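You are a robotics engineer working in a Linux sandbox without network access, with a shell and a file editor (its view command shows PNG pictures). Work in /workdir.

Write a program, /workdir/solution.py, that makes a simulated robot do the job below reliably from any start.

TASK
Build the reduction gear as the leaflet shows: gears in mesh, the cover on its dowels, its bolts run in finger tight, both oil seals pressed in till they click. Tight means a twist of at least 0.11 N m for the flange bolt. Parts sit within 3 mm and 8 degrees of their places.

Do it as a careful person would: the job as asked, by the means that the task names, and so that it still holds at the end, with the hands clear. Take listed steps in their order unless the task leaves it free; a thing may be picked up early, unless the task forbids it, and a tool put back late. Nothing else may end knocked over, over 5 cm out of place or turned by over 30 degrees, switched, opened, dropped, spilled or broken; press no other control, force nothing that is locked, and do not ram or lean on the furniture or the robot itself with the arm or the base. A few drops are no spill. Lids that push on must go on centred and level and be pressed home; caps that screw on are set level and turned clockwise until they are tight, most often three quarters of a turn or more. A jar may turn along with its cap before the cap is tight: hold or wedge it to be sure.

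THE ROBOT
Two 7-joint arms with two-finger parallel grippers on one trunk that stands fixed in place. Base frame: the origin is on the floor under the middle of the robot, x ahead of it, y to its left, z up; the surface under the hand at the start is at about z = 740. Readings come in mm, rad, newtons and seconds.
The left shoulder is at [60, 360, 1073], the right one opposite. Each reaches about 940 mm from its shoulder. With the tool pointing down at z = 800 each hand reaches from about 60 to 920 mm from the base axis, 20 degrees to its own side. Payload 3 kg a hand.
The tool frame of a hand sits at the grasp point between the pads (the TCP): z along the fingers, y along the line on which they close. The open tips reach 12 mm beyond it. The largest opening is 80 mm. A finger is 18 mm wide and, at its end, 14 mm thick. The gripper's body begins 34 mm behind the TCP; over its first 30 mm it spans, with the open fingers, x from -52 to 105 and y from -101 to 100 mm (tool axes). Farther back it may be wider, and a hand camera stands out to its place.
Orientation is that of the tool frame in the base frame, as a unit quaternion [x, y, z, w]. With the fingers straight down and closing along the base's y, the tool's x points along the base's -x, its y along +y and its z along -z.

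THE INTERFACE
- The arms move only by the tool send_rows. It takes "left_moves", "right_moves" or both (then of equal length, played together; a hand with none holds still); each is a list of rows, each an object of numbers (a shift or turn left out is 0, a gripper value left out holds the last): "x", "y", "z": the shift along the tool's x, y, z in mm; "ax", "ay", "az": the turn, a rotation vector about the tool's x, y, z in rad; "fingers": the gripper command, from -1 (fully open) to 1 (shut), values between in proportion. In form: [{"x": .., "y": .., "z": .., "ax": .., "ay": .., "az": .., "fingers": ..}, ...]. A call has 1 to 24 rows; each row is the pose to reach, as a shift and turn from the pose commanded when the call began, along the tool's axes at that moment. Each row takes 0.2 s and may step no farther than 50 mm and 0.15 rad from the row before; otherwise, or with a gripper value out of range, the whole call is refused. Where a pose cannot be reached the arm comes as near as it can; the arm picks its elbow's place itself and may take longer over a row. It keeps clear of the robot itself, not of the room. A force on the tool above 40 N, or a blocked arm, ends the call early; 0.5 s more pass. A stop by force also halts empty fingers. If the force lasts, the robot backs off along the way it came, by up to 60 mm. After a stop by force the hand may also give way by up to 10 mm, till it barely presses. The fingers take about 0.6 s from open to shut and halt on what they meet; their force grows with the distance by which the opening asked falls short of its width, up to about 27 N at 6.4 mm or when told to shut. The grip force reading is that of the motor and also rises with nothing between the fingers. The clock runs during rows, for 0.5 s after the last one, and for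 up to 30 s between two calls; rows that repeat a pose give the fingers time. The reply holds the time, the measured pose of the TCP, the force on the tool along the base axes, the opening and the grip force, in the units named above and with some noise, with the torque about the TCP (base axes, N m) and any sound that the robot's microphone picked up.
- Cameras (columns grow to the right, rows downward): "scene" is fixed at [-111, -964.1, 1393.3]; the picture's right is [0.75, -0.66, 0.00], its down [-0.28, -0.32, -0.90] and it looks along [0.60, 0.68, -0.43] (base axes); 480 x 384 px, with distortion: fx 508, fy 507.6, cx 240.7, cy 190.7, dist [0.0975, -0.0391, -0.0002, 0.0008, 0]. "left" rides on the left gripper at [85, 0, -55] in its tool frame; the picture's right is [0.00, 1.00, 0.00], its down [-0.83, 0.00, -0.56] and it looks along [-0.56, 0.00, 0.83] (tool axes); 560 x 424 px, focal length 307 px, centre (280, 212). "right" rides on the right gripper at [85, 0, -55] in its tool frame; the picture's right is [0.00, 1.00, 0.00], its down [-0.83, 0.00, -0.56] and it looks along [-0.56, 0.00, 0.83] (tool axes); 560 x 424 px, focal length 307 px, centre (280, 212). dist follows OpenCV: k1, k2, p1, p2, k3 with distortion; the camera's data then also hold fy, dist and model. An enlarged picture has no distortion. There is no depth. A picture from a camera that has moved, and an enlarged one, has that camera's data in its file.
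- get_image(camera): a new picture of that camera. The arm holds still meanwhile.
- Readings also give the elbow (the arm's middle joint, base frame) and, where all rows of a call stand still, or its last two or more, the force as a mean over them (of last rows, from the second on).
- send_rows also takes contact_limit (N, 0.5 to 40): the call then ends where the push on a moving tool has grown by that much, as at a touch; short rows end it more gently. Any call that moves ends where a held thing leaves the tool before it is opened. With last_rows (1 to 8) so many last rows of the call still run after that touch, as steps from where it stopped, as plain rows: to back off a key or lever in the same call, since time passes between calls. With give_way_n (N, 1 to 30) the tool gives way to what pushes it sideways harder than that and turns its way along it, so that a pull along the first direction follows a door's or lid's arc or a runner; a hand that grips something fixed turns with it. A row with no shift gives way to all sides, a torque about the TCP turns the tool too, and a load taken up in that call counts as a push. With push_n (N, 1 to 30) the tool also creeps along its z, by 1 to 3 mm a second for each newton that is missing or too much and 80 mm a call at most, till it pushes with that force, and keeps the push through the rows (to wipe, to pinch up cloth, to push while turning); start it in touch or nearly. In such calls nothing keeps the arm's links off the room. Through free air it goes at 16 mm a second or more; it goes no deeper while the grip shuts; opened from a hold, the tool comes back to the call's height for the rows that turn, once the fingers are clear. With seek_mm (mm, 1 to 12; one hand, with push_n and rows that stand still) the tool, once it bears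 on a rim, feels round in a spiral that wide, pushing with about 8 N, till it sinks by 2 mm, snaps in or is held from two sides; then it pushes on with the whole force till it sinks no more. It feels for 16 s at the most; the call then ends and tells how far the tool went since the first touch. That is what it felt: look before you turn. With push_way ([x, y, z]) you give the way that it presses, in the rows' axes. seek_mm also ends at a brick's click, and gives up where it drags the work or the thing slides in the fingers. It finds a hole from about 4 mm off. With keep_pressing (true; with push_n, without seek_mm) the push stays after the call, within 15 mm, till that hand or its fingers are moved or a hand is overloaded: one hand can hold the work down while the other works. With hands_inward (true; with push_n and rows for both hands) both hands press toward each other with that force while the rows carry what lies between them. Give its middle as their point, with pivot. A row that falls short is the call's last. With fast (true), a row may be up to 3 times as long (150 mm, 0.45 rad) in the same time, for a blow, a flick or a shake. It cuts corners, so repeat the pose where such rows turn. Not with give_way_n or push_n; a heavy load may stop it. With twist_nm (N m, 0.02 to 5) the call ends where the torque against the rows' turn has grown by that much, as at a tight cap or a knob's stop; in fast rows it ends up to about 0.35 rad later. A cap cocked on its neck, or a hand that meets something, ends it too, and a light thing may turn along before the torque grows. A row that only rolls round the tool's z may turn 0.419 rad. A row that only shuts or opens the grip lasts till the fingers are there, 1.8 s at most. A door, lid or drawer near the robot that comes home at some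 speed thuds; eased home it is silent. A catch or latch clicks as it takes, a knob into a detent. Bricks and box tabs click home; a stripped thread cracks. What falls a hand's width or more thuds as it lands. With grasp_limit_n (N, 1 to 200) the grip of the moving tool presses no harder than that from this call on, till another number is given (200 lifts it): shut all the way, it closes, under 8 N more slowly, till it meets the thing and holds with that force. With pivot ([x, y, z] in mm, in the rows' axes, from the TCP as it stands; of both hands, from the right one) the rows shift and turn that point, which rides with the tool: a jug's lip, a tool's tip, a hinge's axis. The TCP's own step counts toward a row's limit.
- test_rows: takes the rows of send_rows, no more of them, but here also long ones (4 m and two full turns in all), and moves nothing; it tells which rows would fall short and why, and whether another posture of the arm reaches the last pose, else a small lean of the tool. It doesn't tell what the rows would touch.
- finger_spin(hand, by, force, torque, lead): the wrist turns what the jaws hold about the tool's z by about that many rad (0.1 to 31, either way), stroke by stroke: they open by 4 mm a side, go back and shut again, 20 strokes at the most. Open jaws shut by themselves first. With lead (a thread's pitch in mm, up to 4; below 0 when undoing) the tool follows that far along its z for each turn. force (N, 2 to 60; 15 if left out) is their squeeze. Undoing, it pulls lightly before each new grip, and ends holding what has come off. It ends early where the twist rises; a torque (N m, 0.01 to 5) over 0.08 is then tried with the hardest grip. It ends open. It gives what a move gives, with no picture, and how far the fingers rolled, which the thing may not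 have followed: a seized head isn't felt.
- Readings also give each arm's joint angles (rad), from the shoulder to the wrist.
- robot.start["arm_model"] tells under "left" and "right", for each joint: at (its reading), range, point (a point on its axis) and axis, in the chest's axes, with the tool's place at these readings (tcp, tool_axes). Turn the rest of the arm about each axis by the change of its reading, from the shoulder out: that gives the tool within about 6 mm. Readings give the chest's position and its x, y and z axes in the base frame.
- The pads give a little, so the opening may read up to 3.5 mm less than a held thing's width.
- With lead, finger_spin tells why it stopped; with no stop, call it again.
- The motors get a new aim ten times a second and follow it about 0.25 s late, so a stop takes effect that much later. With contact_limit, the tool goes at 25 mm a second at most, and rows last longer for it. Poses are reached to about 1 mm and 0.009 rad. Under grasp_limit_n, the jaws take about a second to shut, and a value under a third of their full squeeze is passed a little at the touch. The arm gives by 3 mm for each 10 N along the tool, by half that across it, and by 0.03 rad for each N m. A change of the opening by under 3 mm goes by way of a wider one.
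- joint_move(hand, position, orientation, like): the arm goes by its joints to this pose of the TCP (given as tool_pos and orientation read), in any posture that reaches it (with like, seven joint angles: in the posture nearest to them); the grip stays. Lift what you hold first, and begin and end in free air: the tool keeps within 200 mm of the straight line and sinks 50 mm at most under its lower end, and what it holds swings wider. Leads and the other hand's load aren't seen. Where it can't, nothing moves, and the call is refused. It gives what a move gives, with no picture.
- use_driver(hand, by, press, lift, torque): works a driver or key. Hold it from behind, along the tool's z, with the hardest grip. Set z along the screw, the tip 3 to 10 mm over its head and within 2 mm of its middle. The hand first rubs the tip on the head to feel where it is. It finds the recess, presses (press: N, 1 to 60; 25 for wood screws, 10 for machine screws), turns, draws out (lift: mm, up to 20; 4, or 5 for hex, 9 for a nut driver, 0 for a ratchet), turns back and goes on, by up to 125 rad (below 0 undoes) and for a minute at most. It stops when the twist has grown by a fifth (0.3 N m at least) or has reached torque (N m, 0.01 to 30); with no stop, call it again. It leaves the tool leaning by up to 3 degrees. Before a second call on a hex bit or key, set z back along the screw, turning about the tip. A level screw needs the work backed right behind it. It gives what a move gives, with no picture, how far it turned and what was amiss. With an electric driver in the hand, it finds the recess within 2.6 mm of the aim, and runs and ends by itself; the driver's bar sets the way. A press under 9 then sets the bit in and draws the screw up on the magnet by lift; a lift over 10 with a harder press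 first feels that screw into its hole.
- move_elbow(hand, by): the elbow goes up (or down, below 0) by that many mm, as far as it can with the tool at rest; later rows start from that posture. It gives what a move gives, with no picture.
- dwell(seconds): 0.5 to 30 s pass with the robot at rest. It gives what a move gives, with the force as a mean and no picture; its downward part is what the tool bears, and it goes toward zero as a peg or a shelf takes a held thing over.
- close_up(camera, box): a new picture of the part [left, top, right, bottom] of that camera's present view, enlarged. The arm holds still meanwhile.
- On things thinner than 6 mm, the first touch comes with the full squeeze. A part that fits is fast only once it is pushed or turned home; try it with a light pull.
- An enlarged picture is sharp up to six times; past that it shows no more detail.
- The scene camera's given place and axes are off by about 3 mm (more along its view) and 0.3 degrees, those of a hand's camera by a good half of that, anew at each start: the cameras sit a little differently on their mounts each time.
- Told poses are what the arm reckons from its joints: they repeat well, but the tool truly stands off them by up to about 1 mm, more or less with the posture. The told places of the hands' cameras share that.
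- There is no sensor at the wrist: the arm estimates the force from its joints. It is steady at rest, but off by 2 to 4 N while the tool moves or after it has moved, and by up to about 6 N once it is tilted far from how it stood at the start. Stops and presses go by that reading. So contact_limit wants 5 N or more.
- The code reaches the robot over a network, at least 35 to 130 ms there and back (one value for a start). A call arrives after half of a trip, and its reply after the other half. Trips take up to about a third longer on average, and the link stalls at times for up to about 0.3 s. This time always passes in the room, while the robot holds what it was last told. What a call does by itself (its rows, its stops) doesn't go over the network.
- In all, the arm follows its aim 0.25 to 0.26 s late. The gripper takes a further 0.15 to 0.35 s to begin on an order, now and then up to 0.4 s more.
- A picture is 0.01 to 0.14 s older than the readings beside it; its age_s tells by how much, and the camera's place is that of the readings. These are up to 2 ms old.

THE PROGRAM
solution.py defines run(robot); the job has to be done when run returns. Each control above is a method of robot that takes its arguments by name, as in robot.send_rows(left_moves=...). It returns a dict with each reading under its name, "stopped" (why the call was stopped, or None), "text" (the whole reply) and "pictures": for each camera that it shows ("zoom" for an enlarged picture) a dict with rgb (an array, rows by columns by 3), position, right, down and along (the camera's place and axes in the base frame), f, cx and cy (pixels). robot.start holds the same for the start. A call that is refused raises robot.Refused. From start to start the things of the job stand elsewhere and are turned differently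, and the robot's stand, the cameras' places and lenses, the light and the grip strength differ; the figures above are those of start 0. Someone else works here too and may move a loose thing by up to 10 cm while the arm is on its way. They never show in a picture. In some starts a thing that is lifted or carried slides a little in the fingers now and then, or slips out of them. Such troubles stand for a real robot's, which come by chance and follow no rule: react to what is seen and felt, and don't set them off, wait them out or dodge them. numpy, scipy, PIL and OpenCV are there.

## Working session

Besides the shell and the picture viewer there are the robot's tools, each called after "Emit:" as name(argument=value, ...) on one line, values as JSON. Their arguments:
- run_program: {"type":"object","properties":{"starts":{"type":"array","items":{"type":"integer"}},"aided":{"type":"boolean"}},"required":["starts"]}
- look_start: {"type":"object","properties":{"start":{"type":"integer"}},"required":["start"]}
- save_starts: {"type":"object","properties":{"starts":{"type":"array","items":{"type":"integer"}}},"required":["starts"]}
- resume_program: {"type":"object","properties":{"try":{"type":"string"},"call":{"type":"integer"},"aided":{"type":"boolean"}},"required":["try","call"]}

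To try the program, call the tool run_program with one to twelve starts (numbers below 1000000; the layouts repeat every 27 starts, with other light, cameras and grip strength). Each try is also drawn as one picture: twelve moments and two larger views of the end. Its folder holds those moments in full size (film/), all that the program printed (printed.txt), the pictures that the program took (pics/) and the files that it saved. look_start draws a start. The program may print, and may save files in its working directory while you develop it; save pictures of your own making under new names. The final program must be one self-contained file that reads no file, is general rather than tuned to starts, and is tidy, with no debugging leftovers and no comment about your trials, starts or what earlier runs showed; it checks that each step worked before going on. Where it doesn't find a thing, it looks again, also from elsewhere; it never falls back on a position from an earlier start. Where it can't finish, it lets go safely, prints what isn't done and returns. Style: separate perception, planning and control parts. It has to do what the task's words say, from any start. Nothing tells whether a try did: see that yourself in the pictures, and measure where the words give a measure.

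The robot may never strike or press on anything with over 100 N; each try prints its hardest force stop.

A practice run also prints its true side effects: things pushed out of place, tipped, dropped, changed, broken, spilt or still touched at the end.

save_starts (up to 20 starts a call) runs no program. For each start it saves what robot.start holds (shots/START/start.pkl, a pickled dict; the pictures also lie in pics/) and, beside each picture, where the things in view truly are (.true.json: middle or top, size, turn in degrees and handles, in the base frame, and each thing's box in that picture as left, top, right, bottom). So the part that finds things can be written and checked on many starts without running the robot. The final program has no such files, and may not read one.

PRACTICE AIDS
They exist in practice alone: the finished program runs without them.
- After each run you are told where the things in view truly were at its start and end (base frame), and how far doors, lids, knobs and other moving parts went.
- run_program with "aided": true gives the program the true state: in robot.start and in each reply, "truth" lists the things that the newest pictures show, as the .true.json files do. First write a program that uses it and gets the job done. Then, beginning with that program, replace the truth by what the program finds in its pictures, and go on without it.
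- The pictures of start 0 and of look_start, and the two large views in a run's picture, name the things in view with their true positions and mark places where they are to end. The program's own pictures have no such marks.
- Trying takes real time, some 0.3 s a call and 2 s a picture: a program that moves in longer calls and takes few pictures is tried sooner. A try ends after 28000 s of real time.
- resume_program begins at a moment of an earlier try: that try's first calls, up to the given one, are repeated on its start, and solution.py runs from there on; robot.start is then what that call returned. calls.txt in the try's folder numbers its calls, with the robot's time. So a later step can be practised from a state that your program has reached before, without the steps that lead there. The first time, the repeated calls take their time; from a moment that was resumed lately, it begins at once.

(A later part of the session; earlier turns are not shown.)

```bash
cd /workdir; for r in 022_start0 024_start0 026_start0; do echo "=== $r"; grep -n "finger_spin\|twist_nm" runs/$r/solution.py | cut -c1-200; done; grep -n "finger_spin\|twist_nm" runs/027_start27/solution.py | cut -c1-200; grep -l finger_spin runs/*/calls.txt; for r in 022 023 024 025 026; do echo "== $r"; ls runs/${r}_start0 | grep -v "^v[0-9]" | tr '\n' ' '; echo; tail -n 32 runs/${r}_start0/log.txt | cut -c1-220; done
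```

```text
=== 022_start0
1473:            stopped = hand.move(grip.tool(foot, stance.place - 30), twist_nm=0.25)
=== 024_start0
1509:            stopped = hand.move(grip.tool(foot, stance.place - 30), twist_nm=0.25)
=== 026_start0
1507:            stopped = hand.move(hand.aim, grip.tool(foot, stance.place - 30), gap=0, rest=0, twist_nm=0.25)
1510:                resisted = hand.move(hand.aim, grip.tool(foot, end), gap=0, rest=0, twist_nm=0.3) or hand.gap > 12.8
== 022
calls.txt film film.png log.txt pics printed.txt s00.state s02.state s04.state s05.state s07.state solution.py 
  110 lower err [ 0.06 -0.13  0.13] F [0.7 0.7 0.3]
  111 gap 16.0 -> 15.6 gf 0.0 F [0.8 1.  0.8]
  v0113_16 best output shaft 0.69 [ -0.25 -38.49  -4.07] yaw -45.2 tilt [ 0.22 -0.07]
STATE s07 call 114 t 175.5 wall 286
== cover
  v0117_17 standing cover 0.82 [  41.03 -239.72  -23.05] yaw 2.6 tilt [-0.01  0.01]
  plan right strain 28.8 lean 26 pick -39 place -42
  120 lower err [ 0.16 -0.15  0.29] F [-0.4  0.  -0.4]
  121 gap 0 -> 0.0 gf 20.8 F [-0.3  0.2 -0.4]
cover: the fingers did not close on the cover
  122 gap 6.0 -> 5.9 gf 0.1 F [-0.3  0.1 -0.4]
  v0131_18 best cover 0.77 [ 138.48 -253.11  -23.23] yaw 6.1 tilt [-0.14 -0.03]
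  v0133_19 standing cover 0.03 [  47.01 -241.97  -22.94] yaw -1.0 tilt [-0.  0.]
cover: the cover is not where it was
  134 gap 80.0 -> 80.0 gf 0.1 F [-1.6 -0.1 -1.9]
  v0143_20 best cover 0.78 [ 138.29 -253.03  -23.23] yaw 6.2 tilt [-0.15 -0.01]
  straighten [ 1.37  0.38 -0.92  2.28  0.17  0.18 -2.75] [-0.18  0.18  0.09  2.22 -0.05  0.65 -2.94]
  v0147_21 standing cover 0.03 [  47.96 -245.2   -22.94] yaw -2.6 tilt [-0.  0.]
cover: the cover is not where it was
  148 gap 80.0 -> 80.0 gf 0.1 F [-0.9  0.2  0.3]
  v0157_22 best cover 0.76 [ 138.33 -252.82  -23.22] yaw 6.2 tilt [-0.14 -0.06]
  v0159_23 standing cover 0.03 [  46.94 -237.48  -22.94] yaw -2.0 tilt [-0. -0.]
cover: the cover is not where it was
  160 gap 80.0 -> 80.0 gf 0.0 F [-1.2  0.4 -1.5]
  v0169_24 best cover 0.77 [ 138.41 -252.98  -23.18] yaw 6.2 tilt [-0.17 -0.02]
Traceback (most recent call last):
  File "solution.py", line 1642, in run
    print('==', seat.name); job.mount(seat); dump(job, f's{i+1:02d}')
                            ~~~~~~~~~^^^^^^
  File "solution.py", line 1526, in mount
    raise Trouble(f"the {seat.name} could not be fitted")
<run_path>.Trouble: the cover could not be fitted
== 023
calls.txt film film.png log.txt pics printed.txt solution.py 
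== cover
  v0117_0 standing cover 0.81 [  40.52 -240.7   -22.99] yaw 2.4 tilt [-0.02  0.03]
  plan right strain 28.8 lean 26 pick -39 place -42
  120 lower err [0.01 0.   0.59] F [-0.2  0.1  0. ]
  121 gap 0 -> 0.0 gf 20.9 F [0.  0.1 0.1]
cover: the fingers did not close on the cover
  122 gap 6.0 -> 5.9 gf 0.0 F [-0.1 -0.1  0.1]
  v0131_1 best cover 0.78 [ 138.37 -253.78  -23.07] yaw 0.4 tilt [-0.17  0.01]
Traceback (most recent call last):
  File "solution.py", line 1645, in run
    print('==', seat.name); job.mount(seat); dump(job, f's{i+1:02d}')
                            ~~~~~~~~~^^^^^^
  File "solution.py", line 1511, in mount
    move = self.plan(seat, self.loose(seat.shape))
  File "solution.py", line 1335, in plan
    raise Trouble(f"no arm can bring the {seat.name} to its place")
<run_path>.Trouble: no arm can bring the cover to its place
== 024
calls.txt film film.png log.txt pics printed.txt s15.state solution.py 
  141 lower err [ 0.17 -0.17  2.62] F [-1.6  1.  -2.4]
  142 gap 32.0 -> 31.6 gf 0.1 F [-1.2  1.   0.1]
  v0145_3 standing cover 0.79 [  11.39 -225.87  -23.51] yaw 52.5 tilt [-0.04  0.01]
  plan right strain 34.3 lean 26 pick 11 place -42
  148 lower err [-0.21 -0.25 -0.38] F [-1.   0.   0.5]
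  149 gap 0 -> 27.7 gf 26.9 F [-2.3 -0.4  1.9]
  v0152_4 held cover 0.74 moved [-0.34 -0.31 -0.  ] turned [ 0.23 -0.02  0.06] gap 27.7
  v0153_5 refine base 0.78 [-0.45  0.01  0.03] yaw 0.0 tilt [-0. -0.]
  157 lower err [ 0.19 -0.03  0.24] F [ 1.   0.8 -3.9]
  158 gap 32.0 -> 31.6 gf 0.1 F [ 0.7  0.7 -0.5]
  v0160_6 best cover 0.77 [-0.44  0.08  1.07] yaw 0.0 tilt [0.39 0.33]
STATE s15 call 161 t 253.7 wall 113
== right bolt
  v0163_7 standing bolt 0.84 [ -61.11 -293.91  -19.55] yaw -28.8 tilt [ 0.08 -0.1 ]
  plan right strain 37.8 lean 10 pick 1 place 4
  166 lower err [-0.05  0.26 -0.59] F [ 0.   1.  -0.4]
  167 gap 0 -> 12.1 gf 27.1 F [ 0.3  0.9 -0.5]
    [169 send_rows t=267.7] heard: thud | stopped in row 13 (right hand): the held thing left the tool; the commanded pose is now the measured one
  169 move right z 151.3 err [-0.77  0.31  0.05] F [-0.4  0.5 -0.4] T [0.07, -0.01, -0.11] gap 0.0 {}
Traceback (most recent call last):
  File "solution.py", line 1683, in run
    print('==', seat.name); job.mount(seat); dump(job, f's{i+1:02d}')
                            ~~~~~~~~~^^^^^^
  File "solution.py", line 1561, in mount
    self.confirm(hand, seat, self.insert(hand, seat, move, held))
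                             ~~~~~~~~~~~^^^^^^^^^^^^^^^^^^^^^^^^
  File "solution.py", line 1463, in insert
    self.travel(hand, tool_to_set(held, above, move.place, grip.lean), load=apply(held, part_points(shape)))
    ~~~~~~~~~~~^^^^^^^^^^^^^^^^^^^^^^^^^^^^^^^^^^^^^^^^^^^^^^^^^^^^^^^^^^^^^^^^^^^^^^^^^^^^^^^^^^^^^^^^^^^^^
  File "solution.py", line 1273, in travel
    raise Trouble(f"the {hand.side} hand was stopped on its way")
<run_path>.Trouble: the right hand was stopped on its way
== 025
calls.txt film film.png log.txt pics printed.txt s16.state solution.py 
  302 move right z 69.1 err [-0.16  0.53  0.32] F [-0.4  1.5 -1.6] T [-0.12, -0.01, 0.19] gap 12.5 {'twist_nm': 0.25}
29 12.5 [-0.4  1.5 -1.6] [-0.31  0.06 -0.12] [-0.12, -0.01, 0.19] -77 [-0.16  0.53  0.32]
  303 gap 22 -> 22.2 gf 0.1 F [-0.3  0.8 -1.6]
  v0305_5 best bolt 0.66 [  0.48 -82.61  -5.98] yaw -40.8 tilt [-0.17 -0.14]
STATE s16 call 306 t 528.3 wall 383
== near bolt
  v0308_6 standing bolt 0.85 [ -84.49 -335.83  -19.72] yaw 91.1 tilt [0.02 0.01]
  plan right strain 38.2 lean 10 pick 1 place 16
  311 lower err [0.22 0.44 0.17] F [-1.8  0.7  0.1]
  312 gap 0 -> 12.1 gf 27.1 F [-1.7  1.2  0. ]
  v0315_7 held bolt 0.67 moved [-0.28 -0.24 -0.28] turned [0.33 0.42 0.49] gap 12.1
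  v0316_8 refine cover 0.05 [ 0.02 -0.11  0.06] yaw 0.0 tilt [ 0. -0.]
  320 lower err [ 0.29  0.35 52.67] F [0.  1.9 0.2]
  321 lower err [ 0.39  0.45 52.57] F [-0.2  2.2  0.4]
  v0323_9 held bolt 0.64 moved [-0.01 -0.06  0.17] turned [ 0.23 -0.13 -0.26] gap 12.1
  v0324_10 refine cover 0.05 [-0.23  0.08  0.  ] yaw 0.0 tilt [0. 0.]
  328 lower err [-0.19 -0.25 52.43] F [-1.9  1.4 -0.8]
  329 lower err [ 0.21  0.25 52.33] F [-2.1  1.2 -0.9]
  v0331_11 held bolt 0.68 moved [-0.08  0.01  0.27] turned [ 0.31 -2.9   0.07] gap 12.1
  v0332_12 refine cover 0.06 [-0.16 -0.18 -0.06] yaw 0.0 tilt [0. 0.]
  336 lower err [ 0.47  0.69 52.47] F [ 0.6  1.1 -0.8]
  337 lower err [ 0.17  0.49 52.37] F [-0.2  0.8 -0.6]
Traceback (most recent call last):
  File "solution.py", line 1683, in run
    print('==', seat.name); job.mount(seat); dump(job, f's{i+1:02d}')
                            ~~~~~~~~~^^^^^^
  File "solution.py", line 1561, in mount
    self.confirm(hand, seat, self.insert(hand, seat, move, held))
                             ~~~~~~~~~~~^^^^^^^^^^^^^^^^^^^^^^^^
  File "solution.py", line 1473, in insert
    raise Trouble(f"the {shape.name} does not go in")
<run_path>.Trouble: the bolt does not go in
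== 026
calls.txt film film.png log.txt pics printed.txt s15.state s17.state s19.state solution.py 
21 12.1 [ 1.3 -0.9 -1.3] [-0.08, 0.03, 0.03] -20 [ 0.38 -0.33  0.04]
22 12.1 [-2.9 -1.2  0.3] [-0.21, 0.05, -0.16] -20 [-0.62 -0.33 -0.16]
23 12.1 [ 2.7  1.  -0.3] [-0.33, 0.1, 0.04] -21 [ 0.78 -0.53 -0.55]
24 12.1 [ 1.7 -2.2 -0.5] [-0.12, -0.04, 0.03] -20 [-0.22 -0.43  0.56]
25 12.1 [ 0.   0.7 -3.1] [-0.11, 0.07, -0.16] -20 [ 0.08 -0.43 -0.33]
26 12.1 [ 1.1 -1.1 -0.2] [-0.25, -0.04, -0.08] -20 [ 0.08 -0.43 -0.02]
27 12.1 [-2.5 -3.6  0.2] [-0.07, 0.11, -0.14] -20 [ 0.38 -0.63  0.29]
28 12.1 [-0.4 -2.1 -2. ] [-0.06, 0.1, 0.01] -20 [ 0.18 -0.53 -0.11]
29 14.0 [-1.3 -3.2  1.9] [-0.28, -0.03, -0.02] -20 [ 0.08 -0.63  0.4 ]
30 14.0 [-0.7 -3.1  0.3] [-0.06, 0.14, -0.14] -20 [-0.02 -0.63 -0.29]
31 14.0 [-0.1 -1.1 -0.4] [-0.13, -0.05, -0.02] -20 [-0.02 -0.63 -0.08]
    [277 send_rows t=535.6] stopped in row 8 (right hand): the torque grew by the amount asked; the commanded pose is now the measured one
  277 move right z 68.7 err [ 0.78 -0.33  0.43] F [-1.5 -0.7 -0.7] T [-0.08, -0.03, 0.06] gap 12.9 {'twist_nm': 0.25}
32 12.9 [-1.5 -0.7 -0.7] [-0.08, -0.03, 0.06] 3 [ 0.78 -0.33  0.43]
33 14.0 [ 0.2 -0.8  1.6] [-0.07, 0.08, 0.09] -20 [-0.12 -0.43  0.21]
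34 14.0 [ 1.5  0.5 -0.4] [-0.2, -0.12, -0.14] -20 [ 0.18 -0.63 -0.28]
35 14.0 [-0.7 -1.2  0.6] [-0.15, 0.18, 0.05] -20 [-0.52 -0.33 -0.17]
    [285 send_rows t=559.2] stopped in row 8 (right hand): the torque grew by the amount asked; the commanded pose is now the measured one
  285 move right z 67.6 err [-0.42 -0.43  0.03] F [ 0.9 -0.2 -1.6] T [-0.16, 0.08, 0.06] gap 13.3 {'twist_nm': 0.25}
36 13.3 [ 0.9 -0.2 -1.6] [-0.16, 0.08, 0.06] -2 [-0.42 -0.43  0.03]
37 14.0 [ 2.8 -1.6 -0.7] [0.04, -0.16, -0.04] -20 [ 0.78 -0.83  0.4 ]
38 14.0 [-1.3 -3.2  2.2] [-0.11, 0.06, -0.12] -20 [ 0.68 -0.73  0.61]
39 14.0 [-1.8 -3.6  3.5] [-0.24, -0.03, 0.0] -20 [-0.02 -0.53  0.72]
40 14.0 [ 1.4 -0.8  1.5] [-0.4, 0.12, -0.12] -20 [-0.12 -0.43  0.83]
    [295 send_rows t=594.8] stopped in row 8 (right hand): the torque grew by the amount asked; the commanded pose is now the measured one
  295 move right z 67.8 err [ 0.28 -0.23  1.34] F [-0.6  1.3  0.5] T [-0.47, 0.16, 0.03] gap 12.5 {'twist_nm': 0.25}
41 12.5 [-0.6  1.3  0.5] [-0.47, 0.16, 0.03] 3 [ 0.28 -0.23  1.34]
42 14.0 [ 2.  -1.   1.9] [-0.09, 0.13, -0.07] -20 [-0.02 -0.53  1.12]
43 14.0 [ 0.3 -1.   3.8] [-0.2, -0.06, 0.12] -20 [ 0.58 -0.63  1.33]
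44 14.0 [-0.3 -1.7  4.3] [0.0, -0.08, 0.06] -20 [ 0.98 -0.63  1.53]
  v0304_17 best bolt 0.74 [-37.27  30.13  -5.71] yaw -21.3 tilt [-0.06  0.14]
STATE s17 call 305 t 620.2 wall 666
```

```bash
cd /workdir; ls; wc -l src/*.py; grep -n "BOLT\|def run_in" src/*.py
```

```text
dev
pics
runs
shots
solution.py
src
src_027
src_028
src_033
src_034
src_035
src_037
src_039
src_040
start0
   126 src/a_head.py
   254 src/b_shapes.py
    82 src/c_parts.py
   321 src/d_vision.py
   274 src/e_survey.py
   580 src/f_plan.py
   150 src/g_control.py
   624 src/h_job.py
  2411 total
src/c_parts.py:8:BOLT_HOLES = {"right": (0.0, -82.3), "near": (-37.5, 30.0), "far": (37.5, 30.0)}
src/c_parts.py:15:                      for places, r in ((AXES, 16.1), (DOWEL_HOLES, 4.05), (BOLT_HOLES, 4.05))
src/c_parts.py:29:BOLT = Shape("bolt", [
src/c_parts.py:49:    *[Lathe([(9.35, 0, 0), (9.35, 52), (4.55, 52), (4.55, 0, 0)], at) for at in BOLT_HOLES.values()],
src/c_parts.py:68:BOLT_RACK = Furniture("bolt rack", [Block((22, 70), 4, 34)], ((BOLT, 48), (BOLT, 0), (BOLT, -48)))
src/c_parts.py:70:RACKS = (BOLT_RACK, DOWEL_RACK, SHAFT_RACK)
src/e_survey.py:259:    if shape is BOLT:
src/e_survey.py:273:    fit = best_fit([view], BOLT, spun(frame, span(30, 3)), shifts, 0.7, belief, others)
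src/f_plan.py:456:BOLT_TIGHT, BOLT_PITCH = -6.0, 1.25
src/f_plan.py:470:    *[Seat(f"{hole} bolt", BOLT, at, 0, 0.5, 52, "cover") for hole, at in BOLT_HOLES.items()],
src/f_plan.py:485:    BOLT: [Grip(lean, 61.5, 0, 13, 90, 60) for lean in (10, 20, 28, 5)],
src/f_plan.py:495:    BOLT: ((42, 7.4), (26, 7.4), (10, 7.4), (61, 17.2)),
src/f_plan.py:504:    BOLT: [side_grip(-40, 43, 7.4, 6, spare=19, slack=15, early=36)],
src/h_job.py:8:SOFT_GRIP_N, BOLT_GRIP_N = 8.0, 25.0
src/h_job.py:10:BOLT_GAP = 19.0
src/h_job.py:500:    def run_in(self, seat):
src/h_job.py:504:        feet = [apply(self.base, (*seat.at, height)) for height in (seat.home, BOLT_TIGHT)]
src/h_job.py:505:        stance = plan_stance(without(self.things, bolt), feet, GRIPS[BOLT], BOLT_GAP, span(35, 5))
src/h_job.py:510:        down = hand.base[2, 3] + BOLT_TIGHT
src/h_job.py:513:            foot[2] = max(foot[2] - (start - end) / 360 * BOLT_PITCH, down)
src/h_job.py:517:            self.travel(hand, grip.tool(hand.base @ pose((*seat.at, 22)), middle + 10 * (attempt % 2)), BOLT_GAP)
src/h_job.py:525:                hand.set_gap(0, BOLT_GRIP_N)
src/h_job.py:531:                hand.move(hand.aim, grip.tool(pose(foot), start), gap=BOLT_GAP)
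src/h_job.py:532:            hand.move(hand.aim, shifted(hand.aim, 22 * UP), gap=BOLT_GAP, step=10)
src/h_job.py:597:        if seat.shape is BOLT:
```

```bash
cd /workdir; cat src/h_job.py
```

```text
# ======================================================================================
# The job
# ======================================================================================

HOVER = 25.0
SOFT_GRIP_N, BOLT_GRIP_N = 8.0, 25.0
PRESS_N, DRAG_N = 10.0, 7.0
BOLT_GAP = 19.0
SEATED_WITHIN = 2.8
SEARCH_OFFSETS = (0, -60, 60)
MOVES_A_PART = 14
# The left hand's views, mirrored for the right: of the table (x, y, lean), and of the base
# (azimuth, lean, distance, how far to the left of its middle).
TABLE_VIEWS = ((630, 370, 27), (850, 370, 42), (850, 110, 42), (630, 110, 27))
BASE_VIEWS = ((-40, 34, 190, 0), (0, 30, 240, -85), (0, 15, 240, 85), (45, 15, 195, 0), (110, 5, 200, 25))


class Memory:
    """A view, and the known things as they were when it was taken."""

    def __init__(self, view, things):
        self.view, self.things = view, [replace(thing) for thing in things]

    def excused(self, things, view):
        """The things that are bound to show as changes in a later view."""
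        def missing(thing, others):
            return not any(other.kind is thing.kind and apart(other.foot, thing.foot) < 6 for other in others)

        new = [thing for thing in things if missing(thing, self.things)]
        aside = apart(view.eye, self.view.eye) > 10
        built_on = [mount for mount in things
                    if mount.kind is MOUNT and any(apart(part.foot, mount.foot) < 85 for part in new)]
        return (new + built_on + [thing for thing in things if aside and isinstance(thing.kind, Shape)]
                + [thing for thing in self.things if thing.rack and missing(thing, things)])


class Bench:
    """The two hands, and what they know of the things on the table."""

    def __init__(self, robot):
        self.sounds = []
        self.hands = {sign: Hand(robot, sign, self.sounds) for sign in (LEFT, RIGHT)}
        self.things, self.fitted, self.memories = [], {}, {}
        self.base, self.active = None, None

    def loose(self, *shapes):
        return [thing for thing in self.things if thing.kind in shapes and thing not in self.fitted.values()]

    def lacks(self, shape):
        return sum(thing.kind is shape for thing in self.things) < NEEDED[shape]

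    def knows(self, part):
        return any(thing.kind is part.kind and apart(thing.middle, part.middle) < 0.8 * part.kind.radius
                   for thing in self.things)

    # ---- getting about

    def travel(self, hand, goal, gap=None):
        """Goes over everything to the goal, or to where the hand is just clear above it."""
        if hand.winding > 1:
            self.straighten(hand)
        stopped = self.follow_route(hand, goal, gap)
        if stopped == OUT_OF_REACH:
            self.straighten(hand)
            stopped = self.follow_route(hand, goal, gap)
        if stopped:
            raise Trouble(f"the {hand.side} hand was stopped on its way")

    def follow_route(self, hand, goal, gap):
        """The loose cover is tall and may have been moved, so near it the hand comes down by feel."""
        scene, points = Scene(self.things), hand_points(round(max(hand.gap, gap or 0)))
        if hand.load is not None:
            points = np.vstack([points, hand.load.points])
        goal = scene.raised(goal, points if gap is None else hand_points(round(gap)), 8)
        goal = within_reach(goal, hand.sign, FULL_REACH)
        wary = any(apart(cover.foot, end) < 290 for cover in self.loose(COVER) for end in (hand.place, goal[:3, 3])
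                   if end[2] < TABLE + 95)
        far = hand.load is None and apart(hand.place, goal[:3, 3]) > 90
        way = scene.route(hand.tool, goal, points, hand.sign, TABLE + (105 if far else 85 if wary else 25))
        step = 45 if hand.load is None else 30
        if wary and goal[2, 3] < TABLE + 95:
            return hand.move(*way[:-1], gap=gap, step=step) or hand.move(goal, contact_limit=10)
        return hand.move(*way, gap=gap, step=step)

    def straighten(self, hand):
        """Unwinds the arm, whose joints creep against each other as it goes to and fro."""
        hang = 0 if hand.load is None else hand.load.shape.height
        hand.nudge(max(TABLE + 190 + hang - hand.place[2], 0) * UP)
        hand.swing_to(shifted(resting_pose(hand.sign), hang * UP))

    def park(self, hand):
        if apart(hand.place, resting_pose(hand.sign)[:3, 3]) > 20 or hand.place[2] < TABLE + 150:
            self.travel(hand, resting_pose(hand.sign))

    def call_on(self, sign):
        """The hand of that side, in a plain posture and with the other one out of its way."""
        self.park(self.hands[-sign])
        self.active = self.hands[sign]
        if self.active.winding > 0.65:
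            self.straighten(self.active)
        return self.active

    def face(self, hand, point, distance, swivel):
        """Brings the camera to that distance from the point, with a lean that suits the arm."""
        azimuth = bearing_from_shoulder(point, hand.sign) + swivel * hand.sign
        lean = np.clip((apart(point, SHOULDER * (1, hand.sign, 1)) - 520) / 8, 8, 36) * np.cos(np.radians(swivel))
        self.travel(hand, within_reach(aimed_at(point, distance, azimuth, lean), hand.sign), OPEN)

    # ---- looking round

    def sweep(self, hand, aside=0):
        """Views that cover the hand's side of the table, from places shifted by aside."""
        views = []
        for x, y, lean in TABLE_VIEWS:
            point = np.array([x - 0.4 * aside, (y + aside) * hand.sign, TABLE])
            self.travel(hand, aimed_at(point, 305, 0, lean), OPEN)
            views.append(hand.look())
        return views

    def overview(self, hand, aside=0):
        """A view of the base and what lies round it."""
        self.face(hand, hand.base[:3, 3], 250, abs(aside) + aside / 3)
        return hand.look()

    def calibrate(self, hand, aside):
        """Sweeps the hand's side of the table and finds the base. Returns the views, or None."""
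        views, close = self.sweep(hand, aside), []
        base = find_base(views)
        if base is None:
            return None
        for azimuth, lean, distance, y in BASE_VIEWS:
            middle = base[:3, 3] + (0, (y + 0.3 * aside) * hand.sign, 0)
            self.travel(hand, within_reach(aimed_at(middle, distance, azimuth * hand.sign, lean), hand.sign))
            close.append(hand.look(box_points(BASE, base, 8)))
        found = calibrate(close, base)
        if found is None:
            return None
        hand.correction, hand.base = found
        for view in views:
            view.camera = view.told @ hand.correction
        return views + [self.overview(hand)]

    def survey(self):
        """Finds the base, the leaflet and all the parts."""
        seen = {}
        for hand in self.hands.values():
            hand.move(pose((540, 330 * hand.sign, TABLE + 270), attitude(90 * hand.sign, 10)))
        for sign in self.hands:
            hand = self.call_on(sign)
            seen[sign] = self.calibrate(hand, 0) or self.calibrate(hand, -50)
            if seen[sign] is None:
                raise Trouble(f"the {hand.side} camera does not make out the base")
        views = seen[LEFT] + seen[RIGHT]
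        self.base = upright(np.mean([hand.base[:3, 3] for hand in self.hands.values()], axis=0), yaw_of(hand.base))
        self.things = [Thing(MOUNT, self.base), Thing(FIXTURE, self.base @ pose((0, -5, -BASE_HEIGHT)))]
        leaflet = find_leaflet(views, self.base)
        if leaflet is None:
            leaflet = find_leaflet(self.sweep(self.call_on(LEFT), -50), self.base)
        if leaflet is not None:
            self.things.append(Thing(LEAFLET, leaflet))
        self.take_stock(views, stray=False)
        self.memories = {sign: [Memory(view, self.things) for view in own] for sign, own in seen.items()}
        for shape in NEEDED:
            while self.lacks(shape):
                self.search(shape, RIGHT)

    def note_racks(self, views):
        """Notes a new rack as filled with its parts; those in a known one go along if it has been moved."""
        for rack, frame in find_racks(views).items():
            known = next((thing for thing in self.things if thing.kind is rack), None)
            shows_whole = any(view.covers(frame[:3, 3], rack.blocks[0].half[1]) for view in views)
            if known is None:
                parts = [Thing(shape, frame @ pose((0, y, RACK_FLOOR)), rack) for shape, y in rack.slots]
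                self.things.append(Thing(rack, frame))
                self.things += [part for part in parts if self.lacks(part.kind) and not self.knows(part)]
            elif shows_whole and apart(known.foot, frame[:3, 3]) > 8:
                change = frame @ inverse(known.frame)
                for thing in self.things:
                    if rack in (thing.kind, thing.rack):
                        thing.frame = change @ thing.frame

    def take_stock(self, views, stray=True):
        """Brings the places of the racks, and of the parts that stand on the table, up to date."""
        self.note_racks(views)
        found = [Thing(shape, fit.frame, stray=stray) for shape in RINGS for fit in spot(views, shape)]
        cover = None if "cover" in self.fitted else find_cover(views)
        if cover is not None:
            found.append(Thing(COVER, cover, stray=stray))
        for part in self.loose(*RINGS, COVER):
            still_there = any(other.kind is part.kind and apart(other.foot, part.foot) < 5 for other in found)
            on_table = part.foot[2] < TABLE + 3
            in_plain_sight = on_table and any(view.covers(part.foot, part.kind.radius + 8) for view in views)
            if not still_there and (in_plain_sight or (part.kind is COVER and cover is not None)):
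                self.things.remove(part)
        self.things += [part for part in found if not self.knows(part)]

    def credit(self, part):
        """A measure of how well the part could rest in a pose: touching something, and sunk into
        nothing, unless it stands in a rack or in one of its seats."""
        scene = Scene(without(self.things, part))
        holes = [apply(self.base, (*seat.at, 0)) for seat in SEATS if seat.shape is part.kind]
        holes += [apply(rack.frame, (0, y, 0))
                  for rack in self.things if rack.kind in RACKS for _, y in rack.kind.slots]

        def measure(frame):
            gap = scene.clearance(apply(frame, part.kind.skin), 8, 0)
            in_a_hole = tilt_of(frame) < 15 and any(apart(frame[:3, 3], hole) < 6 for hole in holes)
            if part.kind is COVER and lies(frame):
                return 0.0
            return 1 - 0.5 * ramp(gap if in_a_hole else abs(gap), 4, 8)

        return measure

    def examine(self, hand, part):
        """Looks at a stray part from two sides and corrects its pose; returns whether it is there."""
        shape, views = part.kind, []
        for swivel in (0, 75):
            self.face(hand, part.middle, 140 + shape.size, swivel)
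            views.append(hand.look(part.middle + corners_of(-np.ones(3), np.ones(3)) * (shape.size + 14)))
        fit = fit_stray(views, shape, part.frame, self.credit(part))
        floor = Scene(without(self.things, part)).tops([apply(fit.frame, shape.middle)])[0, 2]
        frame = settle(views, shape, fit.frame, floor)
        part.frame = match_flats(views[0], shape, frame) if shape is GEAR and not lies(frame) else frame
        return fit.score > 0.38 + 0.03 * len(part.misses)

    def guess_falls(self, hand, views, shape):
        """Where the views suggest that a part has fallen, the likeliest first."""
        grid = np.stack(np.meshgrid(np.arange(535, 1000, 2.0), np.arange(-600, 600, 2.0), 0), axis=-1).reshape(-1, 3)
        behind = Scene([thing for thing in self.things if thing.kind is LEAFLET]).tops(grid)[:, 2] > TABLE + 20
        places, fits = Scene(self.things).tops(grid[~behind]) + min(shape.radius, shape.height / 2) * UP, []
        for view, memory in zip(views, self.memories[hand.sign]):
            fits += find_fallen(view, memory.view, Scene(memory.excused(self.things, view)).corners, shape, places)
        return [Thing(shape, fit.frame, stray=True) for fit in sorted(fits, key=lambda fit: -fit.score)]

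    def search(self, shape, first):
        """Looks over the table anew, from ever other places till no part of that shape is lacking."""
        for aside, sign in product(SEARCH_OFFSETS, (first, -first)):
            hand = self.call_on(sign)
            views = self.sweep(hand, aside) + [self.overview(hand, aside)]
            self.take_stock(views)
            strays = [part for part in self.loose(shape) if part.stray and sign * part.foot[1] > -100]
            self.things = [thing for thing in self.things if thing not in strays]
            tried = []
            for part in strays + self.guess_falls(hand, views, shape):
                untried = len(tried) < len(strays) + 4 and all(apart(part.middle, place) > 15 for place in tried)
                if untried and self.lacks(shape) and not self.knows(part):
                    tried.append(part.middle)
                    if self.examine(hand, part) and not self.knows(part):
                        self.things.append(part)
            if not self.lacks(shape):
                return
        raise Trouble(f"a {shape.name} is nowhere to be seen")

    # ---- taking and leaving

    def inspect(self, hand, move):
        """Has a close look at the part, and corrects its pose."""
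        part, rotation = move.part, move.pick[:3, :3]
        if part.stray:
            if not self.examine(hand, part):
                self.things.remove(part)
                raise Trouble(f"the {part.kind.name} is gone")
            return
        eye = part.foot + (part.kind.height + 120 + 2 * max(part.kind.radius - 30, 0)) * UP
        self.travel(hand, pose(eye - rotation @ CAMERA_MOUNT[:3, 3], rotation), OPEN)
        view = hand.look(box_points(part.kind, part.frame, 9))
        fit = fit_standing(view, part.kind, part.frame)
        if fit.score < 0.45:
            part.stray = True
            raise Trouble(f"the {part.kind.name} is not where it was")
        part.frame = match_flats(view, part.kind, levelled(fit.frame))

    def pick(self, hand, move):
        """Comes down by feel, grips the part, checks its width and lifts it."""
        part, grip, tool = move.part, move.grip, move.pick
        if lies(part.frame):
            way_out = UP * (part.kind.radius + 8)
        else:
            way_out = part.frame[:3, 2] * (part.kind.height - grip.height + 3)
        self.travel(hand, shifted(tool, way_out), grip.opening)
        part.misses.append(tool)
        if not (hand.reaches(shifted(tool, 4 * unit(way_out)), 1.5, 8) and hand.reaches(tool, 1.8, 8)):
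            raise Trouble(f"the fingers met something beside the {part.kind.name}")
        held = inverse(hand.tool) @ part.frame
        hand.set_gap(0, SOFT_GRIP_N if part.kind is SEAL else FULL_GRIP_N)
        if not -4.5 < hand.gap - grip.width < 2:
< truncated lines 289-321 >
...)
        frame = hand.tool @ hand.load.held
        place = np.array([*apply(frame, shape.middle)[:2], TABLE])
        self.things.append(Thing(shape, shape.resting(place, frame), stray=shape.slim))
        self.let_go(hand)

    def put_aside(self, hand):
        """Leaves the held part at the nearest place on the table that has room for the hand."""
        load, scene = hand.load, Scene(self.things)
        stops = free_stops(self.things, Thing(load.shape, hand.tool @ load.held), (0, 30, -30))
        tools = (scene.raised(stop @ inverse(load.held), hand_points(round(load.grip.loose)), 2) for stop in stops)
        tool = next((tool for tool in tools if scene.strain(tool, load.grip.loose, hand.sign) < 60), None)
        if tool is not None:
            self.set_down(hand, tool)

    def free_hand(self, hand):
        """Gets the hand empty and clear of things."""
        for _ in range(3):
            if hand.load is None:
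                hand.set_gap(min(max(hand.gap, 12) + 8, OPEN))
                hand.nudge(40 * UP, step=15)
                return
            with suppress(Trouble):
                self.put_aside(hand)
        raise Trouble(f"the {hand.side} hand finds no room to put its part down")


class Job(Bench):
    """Fits the parts, one seat after the other."""

    def __init__(self, robot):
        super().__init__(robot)
        self.done = []

    def fitted_for(self, hand):
        """The fitted parts by name, each with its pose as that hand would see it."""
        return {name: (part.kind, hand.base @ inverse(self.base) @ part.frame) for name, part in self.fitted.items()}

    def plan(self, seat, parts, signs=(LEFT, RIGHT)):
        in_the_open = [thing for thing in self.loose(*NEEDED) if thing.rack is None]
        return plan_step(self.things, in_the_open, parts, apply(self.base, (*seat.at, seat.release)),
                         seat_yaws(seat, self.base, self.fitted), signs)

    # ---- putting a part in

    def find_entry(self, hand, seat):
        """Looks at the seat; returns where the part's foot is to enter it."""
        fitted, nominal = self.fitted_for(hand), apply(hand.base, (*seat.at, seat.entry))
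        shape, frame = fitted.pop(seat.guide, (BASE, hand.base))
        mouth = apply(inverse(frame), nominal)
        if shape in (BASE, COVER):
            pivot = np.array([*mouth[:2], min(mouth[2], shape.height)])
            view = hand.look(apply(frame, pivot + ring_edge((0, 0), 48, 0)[::20, :3]))
            belief = Belief(frame, (1, 1, 0.6), (0.05, 0.05, 0.1), pivot)
        else:
            view = hand.look(box_points(shape, frame, 4))
            belief = Belief(frame, (0.7, 0.7, 0.6), (0.5, 0.5, 5 if shape.period else 0.01))
        fit = refine([view], shape, frame, belief, [(hand.load.shape, hand.tool @ hand.load.held), *fitted.values()])
        return apply(fit.frame, mouth) if fit.score > 0.3 else nominal

    def yaw_near(self, seat, yaw):
        """The yaw near the given one at which the part's flats and teeth fit."""
        choices = seat_yaws(seat, self.base, self.fitted)
        if choices is None:
            return yaw
        yaws, costs = choices
        return yaws[np.argmin(costs + (wrap(yaws - yaw) / 2) ** 2)]

    def lower_in(self, hand, seat, entry):
        """Lowers the part from the pose entry to where it is let go. Where it sticks at the entry
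        it is tried a little aside, and where teeth or flats stick, a little turned."""
        depth = seat.entry - seat.release - hand.load.grip.early
        goal = shifted(entry, -depth * UP) @ inverse(hand.load.held)
        high = hand.lower(goal, (depth + 12, depth + 6, depth + 1.5, 0))
        if high > 1.2:
            high = hand.lower(goal)
        at_entry = high > depth - 3
        trials = [shifted(goal, 1.3 * level(angle)) for angle in (0, 180, 60, 240, 120, 300) if at_entry]
        if seat.shape is GEAR or seat.mate:
            twists = [turned(goal, about_z(twist), entry[:3, 3]) for twist in (2.5, -2.5, 5, -5, 8, -8, 12, -12)]
            trials = twists + trials if depth < 15 else trials + twists
        for trial in trials:
            if high < 1.2:
                break
            hand.nudge(2.5 * UP)
            hand.move(shifted(trial, (high + 2.5) * UP))
            high = hand.lower(trial)
        return high < 1.2

    def insert(self, hand, seat, move):
        """Brings the held part into its seat and lets go; returns the pose that it should have there."""
        load = hand.load
        hover = upright(apply(hand.base, (*seat.at, seat.entry + HOVER)), yaw_of(move.target))
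        self.travel(hand, hover @ inverse(load.held))
        spin = load.shape.period / 2 if move.part.stray and load.shape.slim else 6
        for _ in range(3):
            view = hand.look(box_points(load.shape, hand.tool @ load.held, 5))
            load.held = fit_held(view, load.shape, load.held, load.grip.height + 5, spin).frame
            entry = upright(self.find_entry(hand, seat), self.yaw_near(seat, yaw_of(hand.tool @ load.held)))
            if self.lower_in(hand, seat, entry):
                home = upright(entry[:3, 3] + (seat.home - seat.entry) * UP, yaw_of(hand.tool @ load.held))
                self.let_go(hand, seat.entry - seat.release - load.grip.early)
                return home
            hand.move(shifted(entry, HOVER * UP) @ inverse(load.held), step=10)
        raise Trouble(f"the {load.shape.name} does not go in")

    # ---- making sure that it is home

    def look_at_seat(self, hand, seat, home):
        """The pose of the part in its seat, or None if it shows there from no side."""
        others = [(SLAB, hand.base), *self.fitted_for(hand).values()]
        heights = np.arange(-3, min(seat.entry - seat.home, 20) + 3, 1.0)
        swivels = [None] * (lean_of(hand.tool) > 0 and apart(hand.place, home[:3, 3]) < 30) + [10, 70]
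        for swivel in swivels:
            if swivel is not None:
                self.face(hand, apply(home, UP * seat.shape.height), 130 + seat.shape.radius, swivel)
            fit = fit_seated(hand.look(box_points(seat.shape, home, 4)), seat.shape, home, heights, others)
            if fit.score > 0.42 and fit.frame[2, 3] > home[2, 3] - SEATED_WITHIN:
                return fit.frame
        return None

    def press(self, seat, swivel=0):
        """Presses the part down with the fingertips, astride a shaft that comes through it."""
        shape = seat.shape
        gap = {SEAL: 16, BEARING: 16, GEAR: 24, SLEEVE: 14}.get(shape, 4)
        top = face_height(shape)
        tips = [fingertips(lean, top, gap) for lean in (8, 16, 24, 32)]
        foot = apply(self.base, (*seat.at, seat.home))
        others = [thing for thing in self.things if thing.kind in (MOUNT, COVER) or apart(thing.foot, foot) > 2]
        stance = plan_stance(others, [foot], tips, gap, (0, swivel))
        if stance is not None:
            sign, grip, azimuth = stance
            hand = self.call_on(sign)
            tool = grip.tool(pose(apply(hand.base, (*seat.at, seat.home))), azimuth + swivel)
            self.travel(hand, shifted(tool, 30 * UP), gap)
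            hand.lower(tool, (seat.entry - seat.home - top + 3, 3) if shape is SEAL else (3,))
            hand.push_down(PRESS_N)
            hand.move(shifted(tool, 30 * UP), step=10)

    def note_fitted(self, seat, yaw):
        self.fitted[seat.name] = Thing(seat.shape, upright(apply(self.base, (*seat.at, seat.home)), yaw))
        self.things.append(self.fitted[seat.name])

    def confirm(self, hand, seat, home):
        """Sees that the part sits in its seat, and presses it down if it stayed high."""
        frame = self.look_at_seat(hand, seat, home)
        if frame is not None and frame[2, 3] > home[2, 3] + SEATED_WITHIN:
            self.press(seat)
            frame = self.look_at_seat(self.call_on(hand.sign), seat, home)
        if frame is None:
            raise Trouble(f"the {seat.shape.name} is not in its seat")
        if frame[2, 3] > home[2, 3] + SEATED_WITHIN:
            self.things.append(Thing(seat.shape, frame, stray=True))
            raise Trouble(f"the {seat.shape.name} stays too high")
        self.note_fitted(seat, yaw_of(frame))

    def seals_home(self):
        """A seal snaps as it goes home, and pops if it comes out again."""
        return self.sounds.count("snap") - self.sounds.count("pop")

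    def click_in(self, seat):
        """Presses the seal till it is heard to snap home."""
        seals = [other for other in SEATS[:SEATS.index(seat) + 1] if other.shape is SEAL]
        for swivel in (0, 60, -60, 90):
            for seal in seals[::-1] if swivel else [seat]:
                self.press(seal, swivel)
                if self.seals_home() >= len(seals):
                    return self.note_fitted(seat, 0)
        raise Trouble("the seal does not click")

    # ---- running a bolt in

    def find_head(self, hand, seat):
        """The pose of the bolt in its hole."""
        frame = hand.base @ pose((*seat.at, 0))
        view = hand.look(apply(frame, corners_of((-13, -13, 54), (13, 13, 74))))
        fit = fit_bolt(view, frame, range(-8, 3), [self.fitted_for(hand)["cover"]])
        return fit.frame if fit.score > 0.3 else None

    def run_in(self, seat):
        """Turns the bolt about its own axis, a sixth of a turn to a grip. It is tight when its head
        is down and a turn that starts square on its flats forces the fingers apart."""
        bolt = self.fitted[seat.name]
        feet = [apply(self.base, (*seat.at, height)) for height in (seat.home, BOLT_TIGHT)]
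        stance = plan_stance(without(self.things, bolt), feet, GRIPS[BOLT], BOLT_GAP, span(35, 5))
        if stance is None:
            raise Trouble("no arm has room to turn the bolt")
        sign, grip, middle = stance
        hand, resisted = self.call_on(sign), False
        down = hand.base[2, 3] + BOLT_TIGHT

        def resists(foot, start, end):
            foot[2] = max(foot[2] - (start - end) / 360 * BOLT_PITCH, down)
            return bool(hand.move(grip.tool(pose(foot), end), rest=0)) or hand.gap > grip.width - 0.25

        for attempt in range(7):
            self.travel(hand, grip.tool(hand.base @ pose((*seat.at, 22)), middle + 10 * (attempt % 2)), BOLT_GAP)
            frame = self.find_head(hand, seat)
            if frame is None:
                continue
            foot, last = frame[:3, 3].copy(), resisted and frame[2, 3] < down + 2
            start = middle + min(10 + wrap(yaw_of(frame) + grip.phase - middle - 10, 60), 35)
            hand.lower(grip.tool(pose(foot), start), (12, 4, 0))
            for _ in range(1 if last else 36):
                hand.set_gap(0, BOLT_GRIP_N)
                half = max(start - 24, middle - 35) if last else max(start - 30, middle - 30)
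                resisted = resists(foot, start, half) or (not last and resists(foot, half, middle - 30))
                if resisted or last:
                    break
                start = middle + 30
                hand.move(hand.aim, grip.tool(pose(foot), start), gap=BOLT_GAP)
            hand.move(hand.aim, shifted(hand.aim, 22 * UP), gap=BOLT_GAP, step=10)
            if last and resisted:
                bolt.frame = pose(feet[1])
                return
        raise Trouble("the bolt does not get tight")

    # ---- the steps

    def advance(self, hand, seat, move):
        """Carries out the move, as planned anew once the part has been looked at."""
        part = move.part
        self.inspect(hand, move)
        move = self.plan(seat, [part] if part.kind is seat.shape else self.loose(seat.shape), [hand.sign])
        if move is None or move.part is not part:
            return
        if move.grip is None:
            return self.shove(hand, move)
        self.pick(hand, move)
        if move.detour:
            self.set_down(hand, move.target @ inverse(hand.load.held))
        else:
            self.secure(hand, seat, self.insert(hand, seat, move))

    def secure(self, hand, seat, home):
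        if seat.shape is SEAL:
            self.click_in(seat)
        else:
            self.confirm(hand, seat, home)

    def recover(self, hand, seat, part):
        """After a trouble with the part: it may have fallen into its seat, back to where it was, or anywhere."""
        home = hand.base @ pose((*seat.at, seat.home))
        over_seat = apart(hand.place, home[:3, 3]) < 40
        self.free_hand(hand)
        if over_seat and self.lacks(seat.shape) and self.look_at_seat(hand, seat, home) is not None:
            with suppress(Trouble):
                return self.secure(hand, seat, home)
        if self.lacks(part.kind):
            self.things.append(replace(part, stray=True))
        self.search(part.kind, hand.sign)

    def fit(self, seat):
        """Gets a part into the seat. One that strayed is used first, as it may be in the way."""
        for _ in range(MOVES_A_PART):
            if self.lacks(seat.shape):
                self.search(seat.shape, LEFT)
            parts = self.loose(seat.shape)
            strays = [part for part in parts if part.stray]
            in_place = [part for part in parts if not part.stray]
            move = (strays and self.plan(seat, strays[:1])) or self.plan(seat, in_place or parts[-1:])
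            if move is None:
                raise Trouble(f"no arm can bring the {seat.shape.name} to its place")
            hand = self.call_on(move.sign)
            try:
                self.advance(hand, seat, move)
            except Trouble as trouble:
                print(f"{seat.name}: {trouble}")
                self.recover(hand, seat, move.part)
            if seat.name in self.fitted:
                return
        raise Trouble(f"the {seat.shape.name} could not be fitted")

    def mount(self, seat):
        """One step of the leaflet. The view at its end serves to tell later what has fallen near the base."""
        self.fit(seat)
        if seat.shape is BOLT:
            self.run_in(seat)
        self.done.append(seat.name)
        self.memories[self.active.sign][-1] = Memory(self.overview(self.active), self.things)

    def withdraw(self):
        """Leaves both hands empty and clear of the work."""
        for hand in sorted(self.hands.values(), key=lambda hand: hand.place[2]):
            try:
                if hand.load is not None or hand.place[2] < TABLE + 110:
                    self.free_hand(hand)
                self.park(hand)
            except Trouble as trouble:
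                print(f"while withdrawing: {trouble}")


def run(robot):
    """Builds the gear, and prints what is left undone."""
    job = Job(robot)
    try:
        job.survey()
        for seat in SEATS:
            job.mount(seat)
    except Trouble as trouble:
        print(f"Stopped: {trouble}.")
    job.withdraw()
    undone = [seat.name for seat in SEATS if seat.name not in job.done]
    print(f"Not done: {', '.join(undone)}." if undone else "The gear is built.")
```

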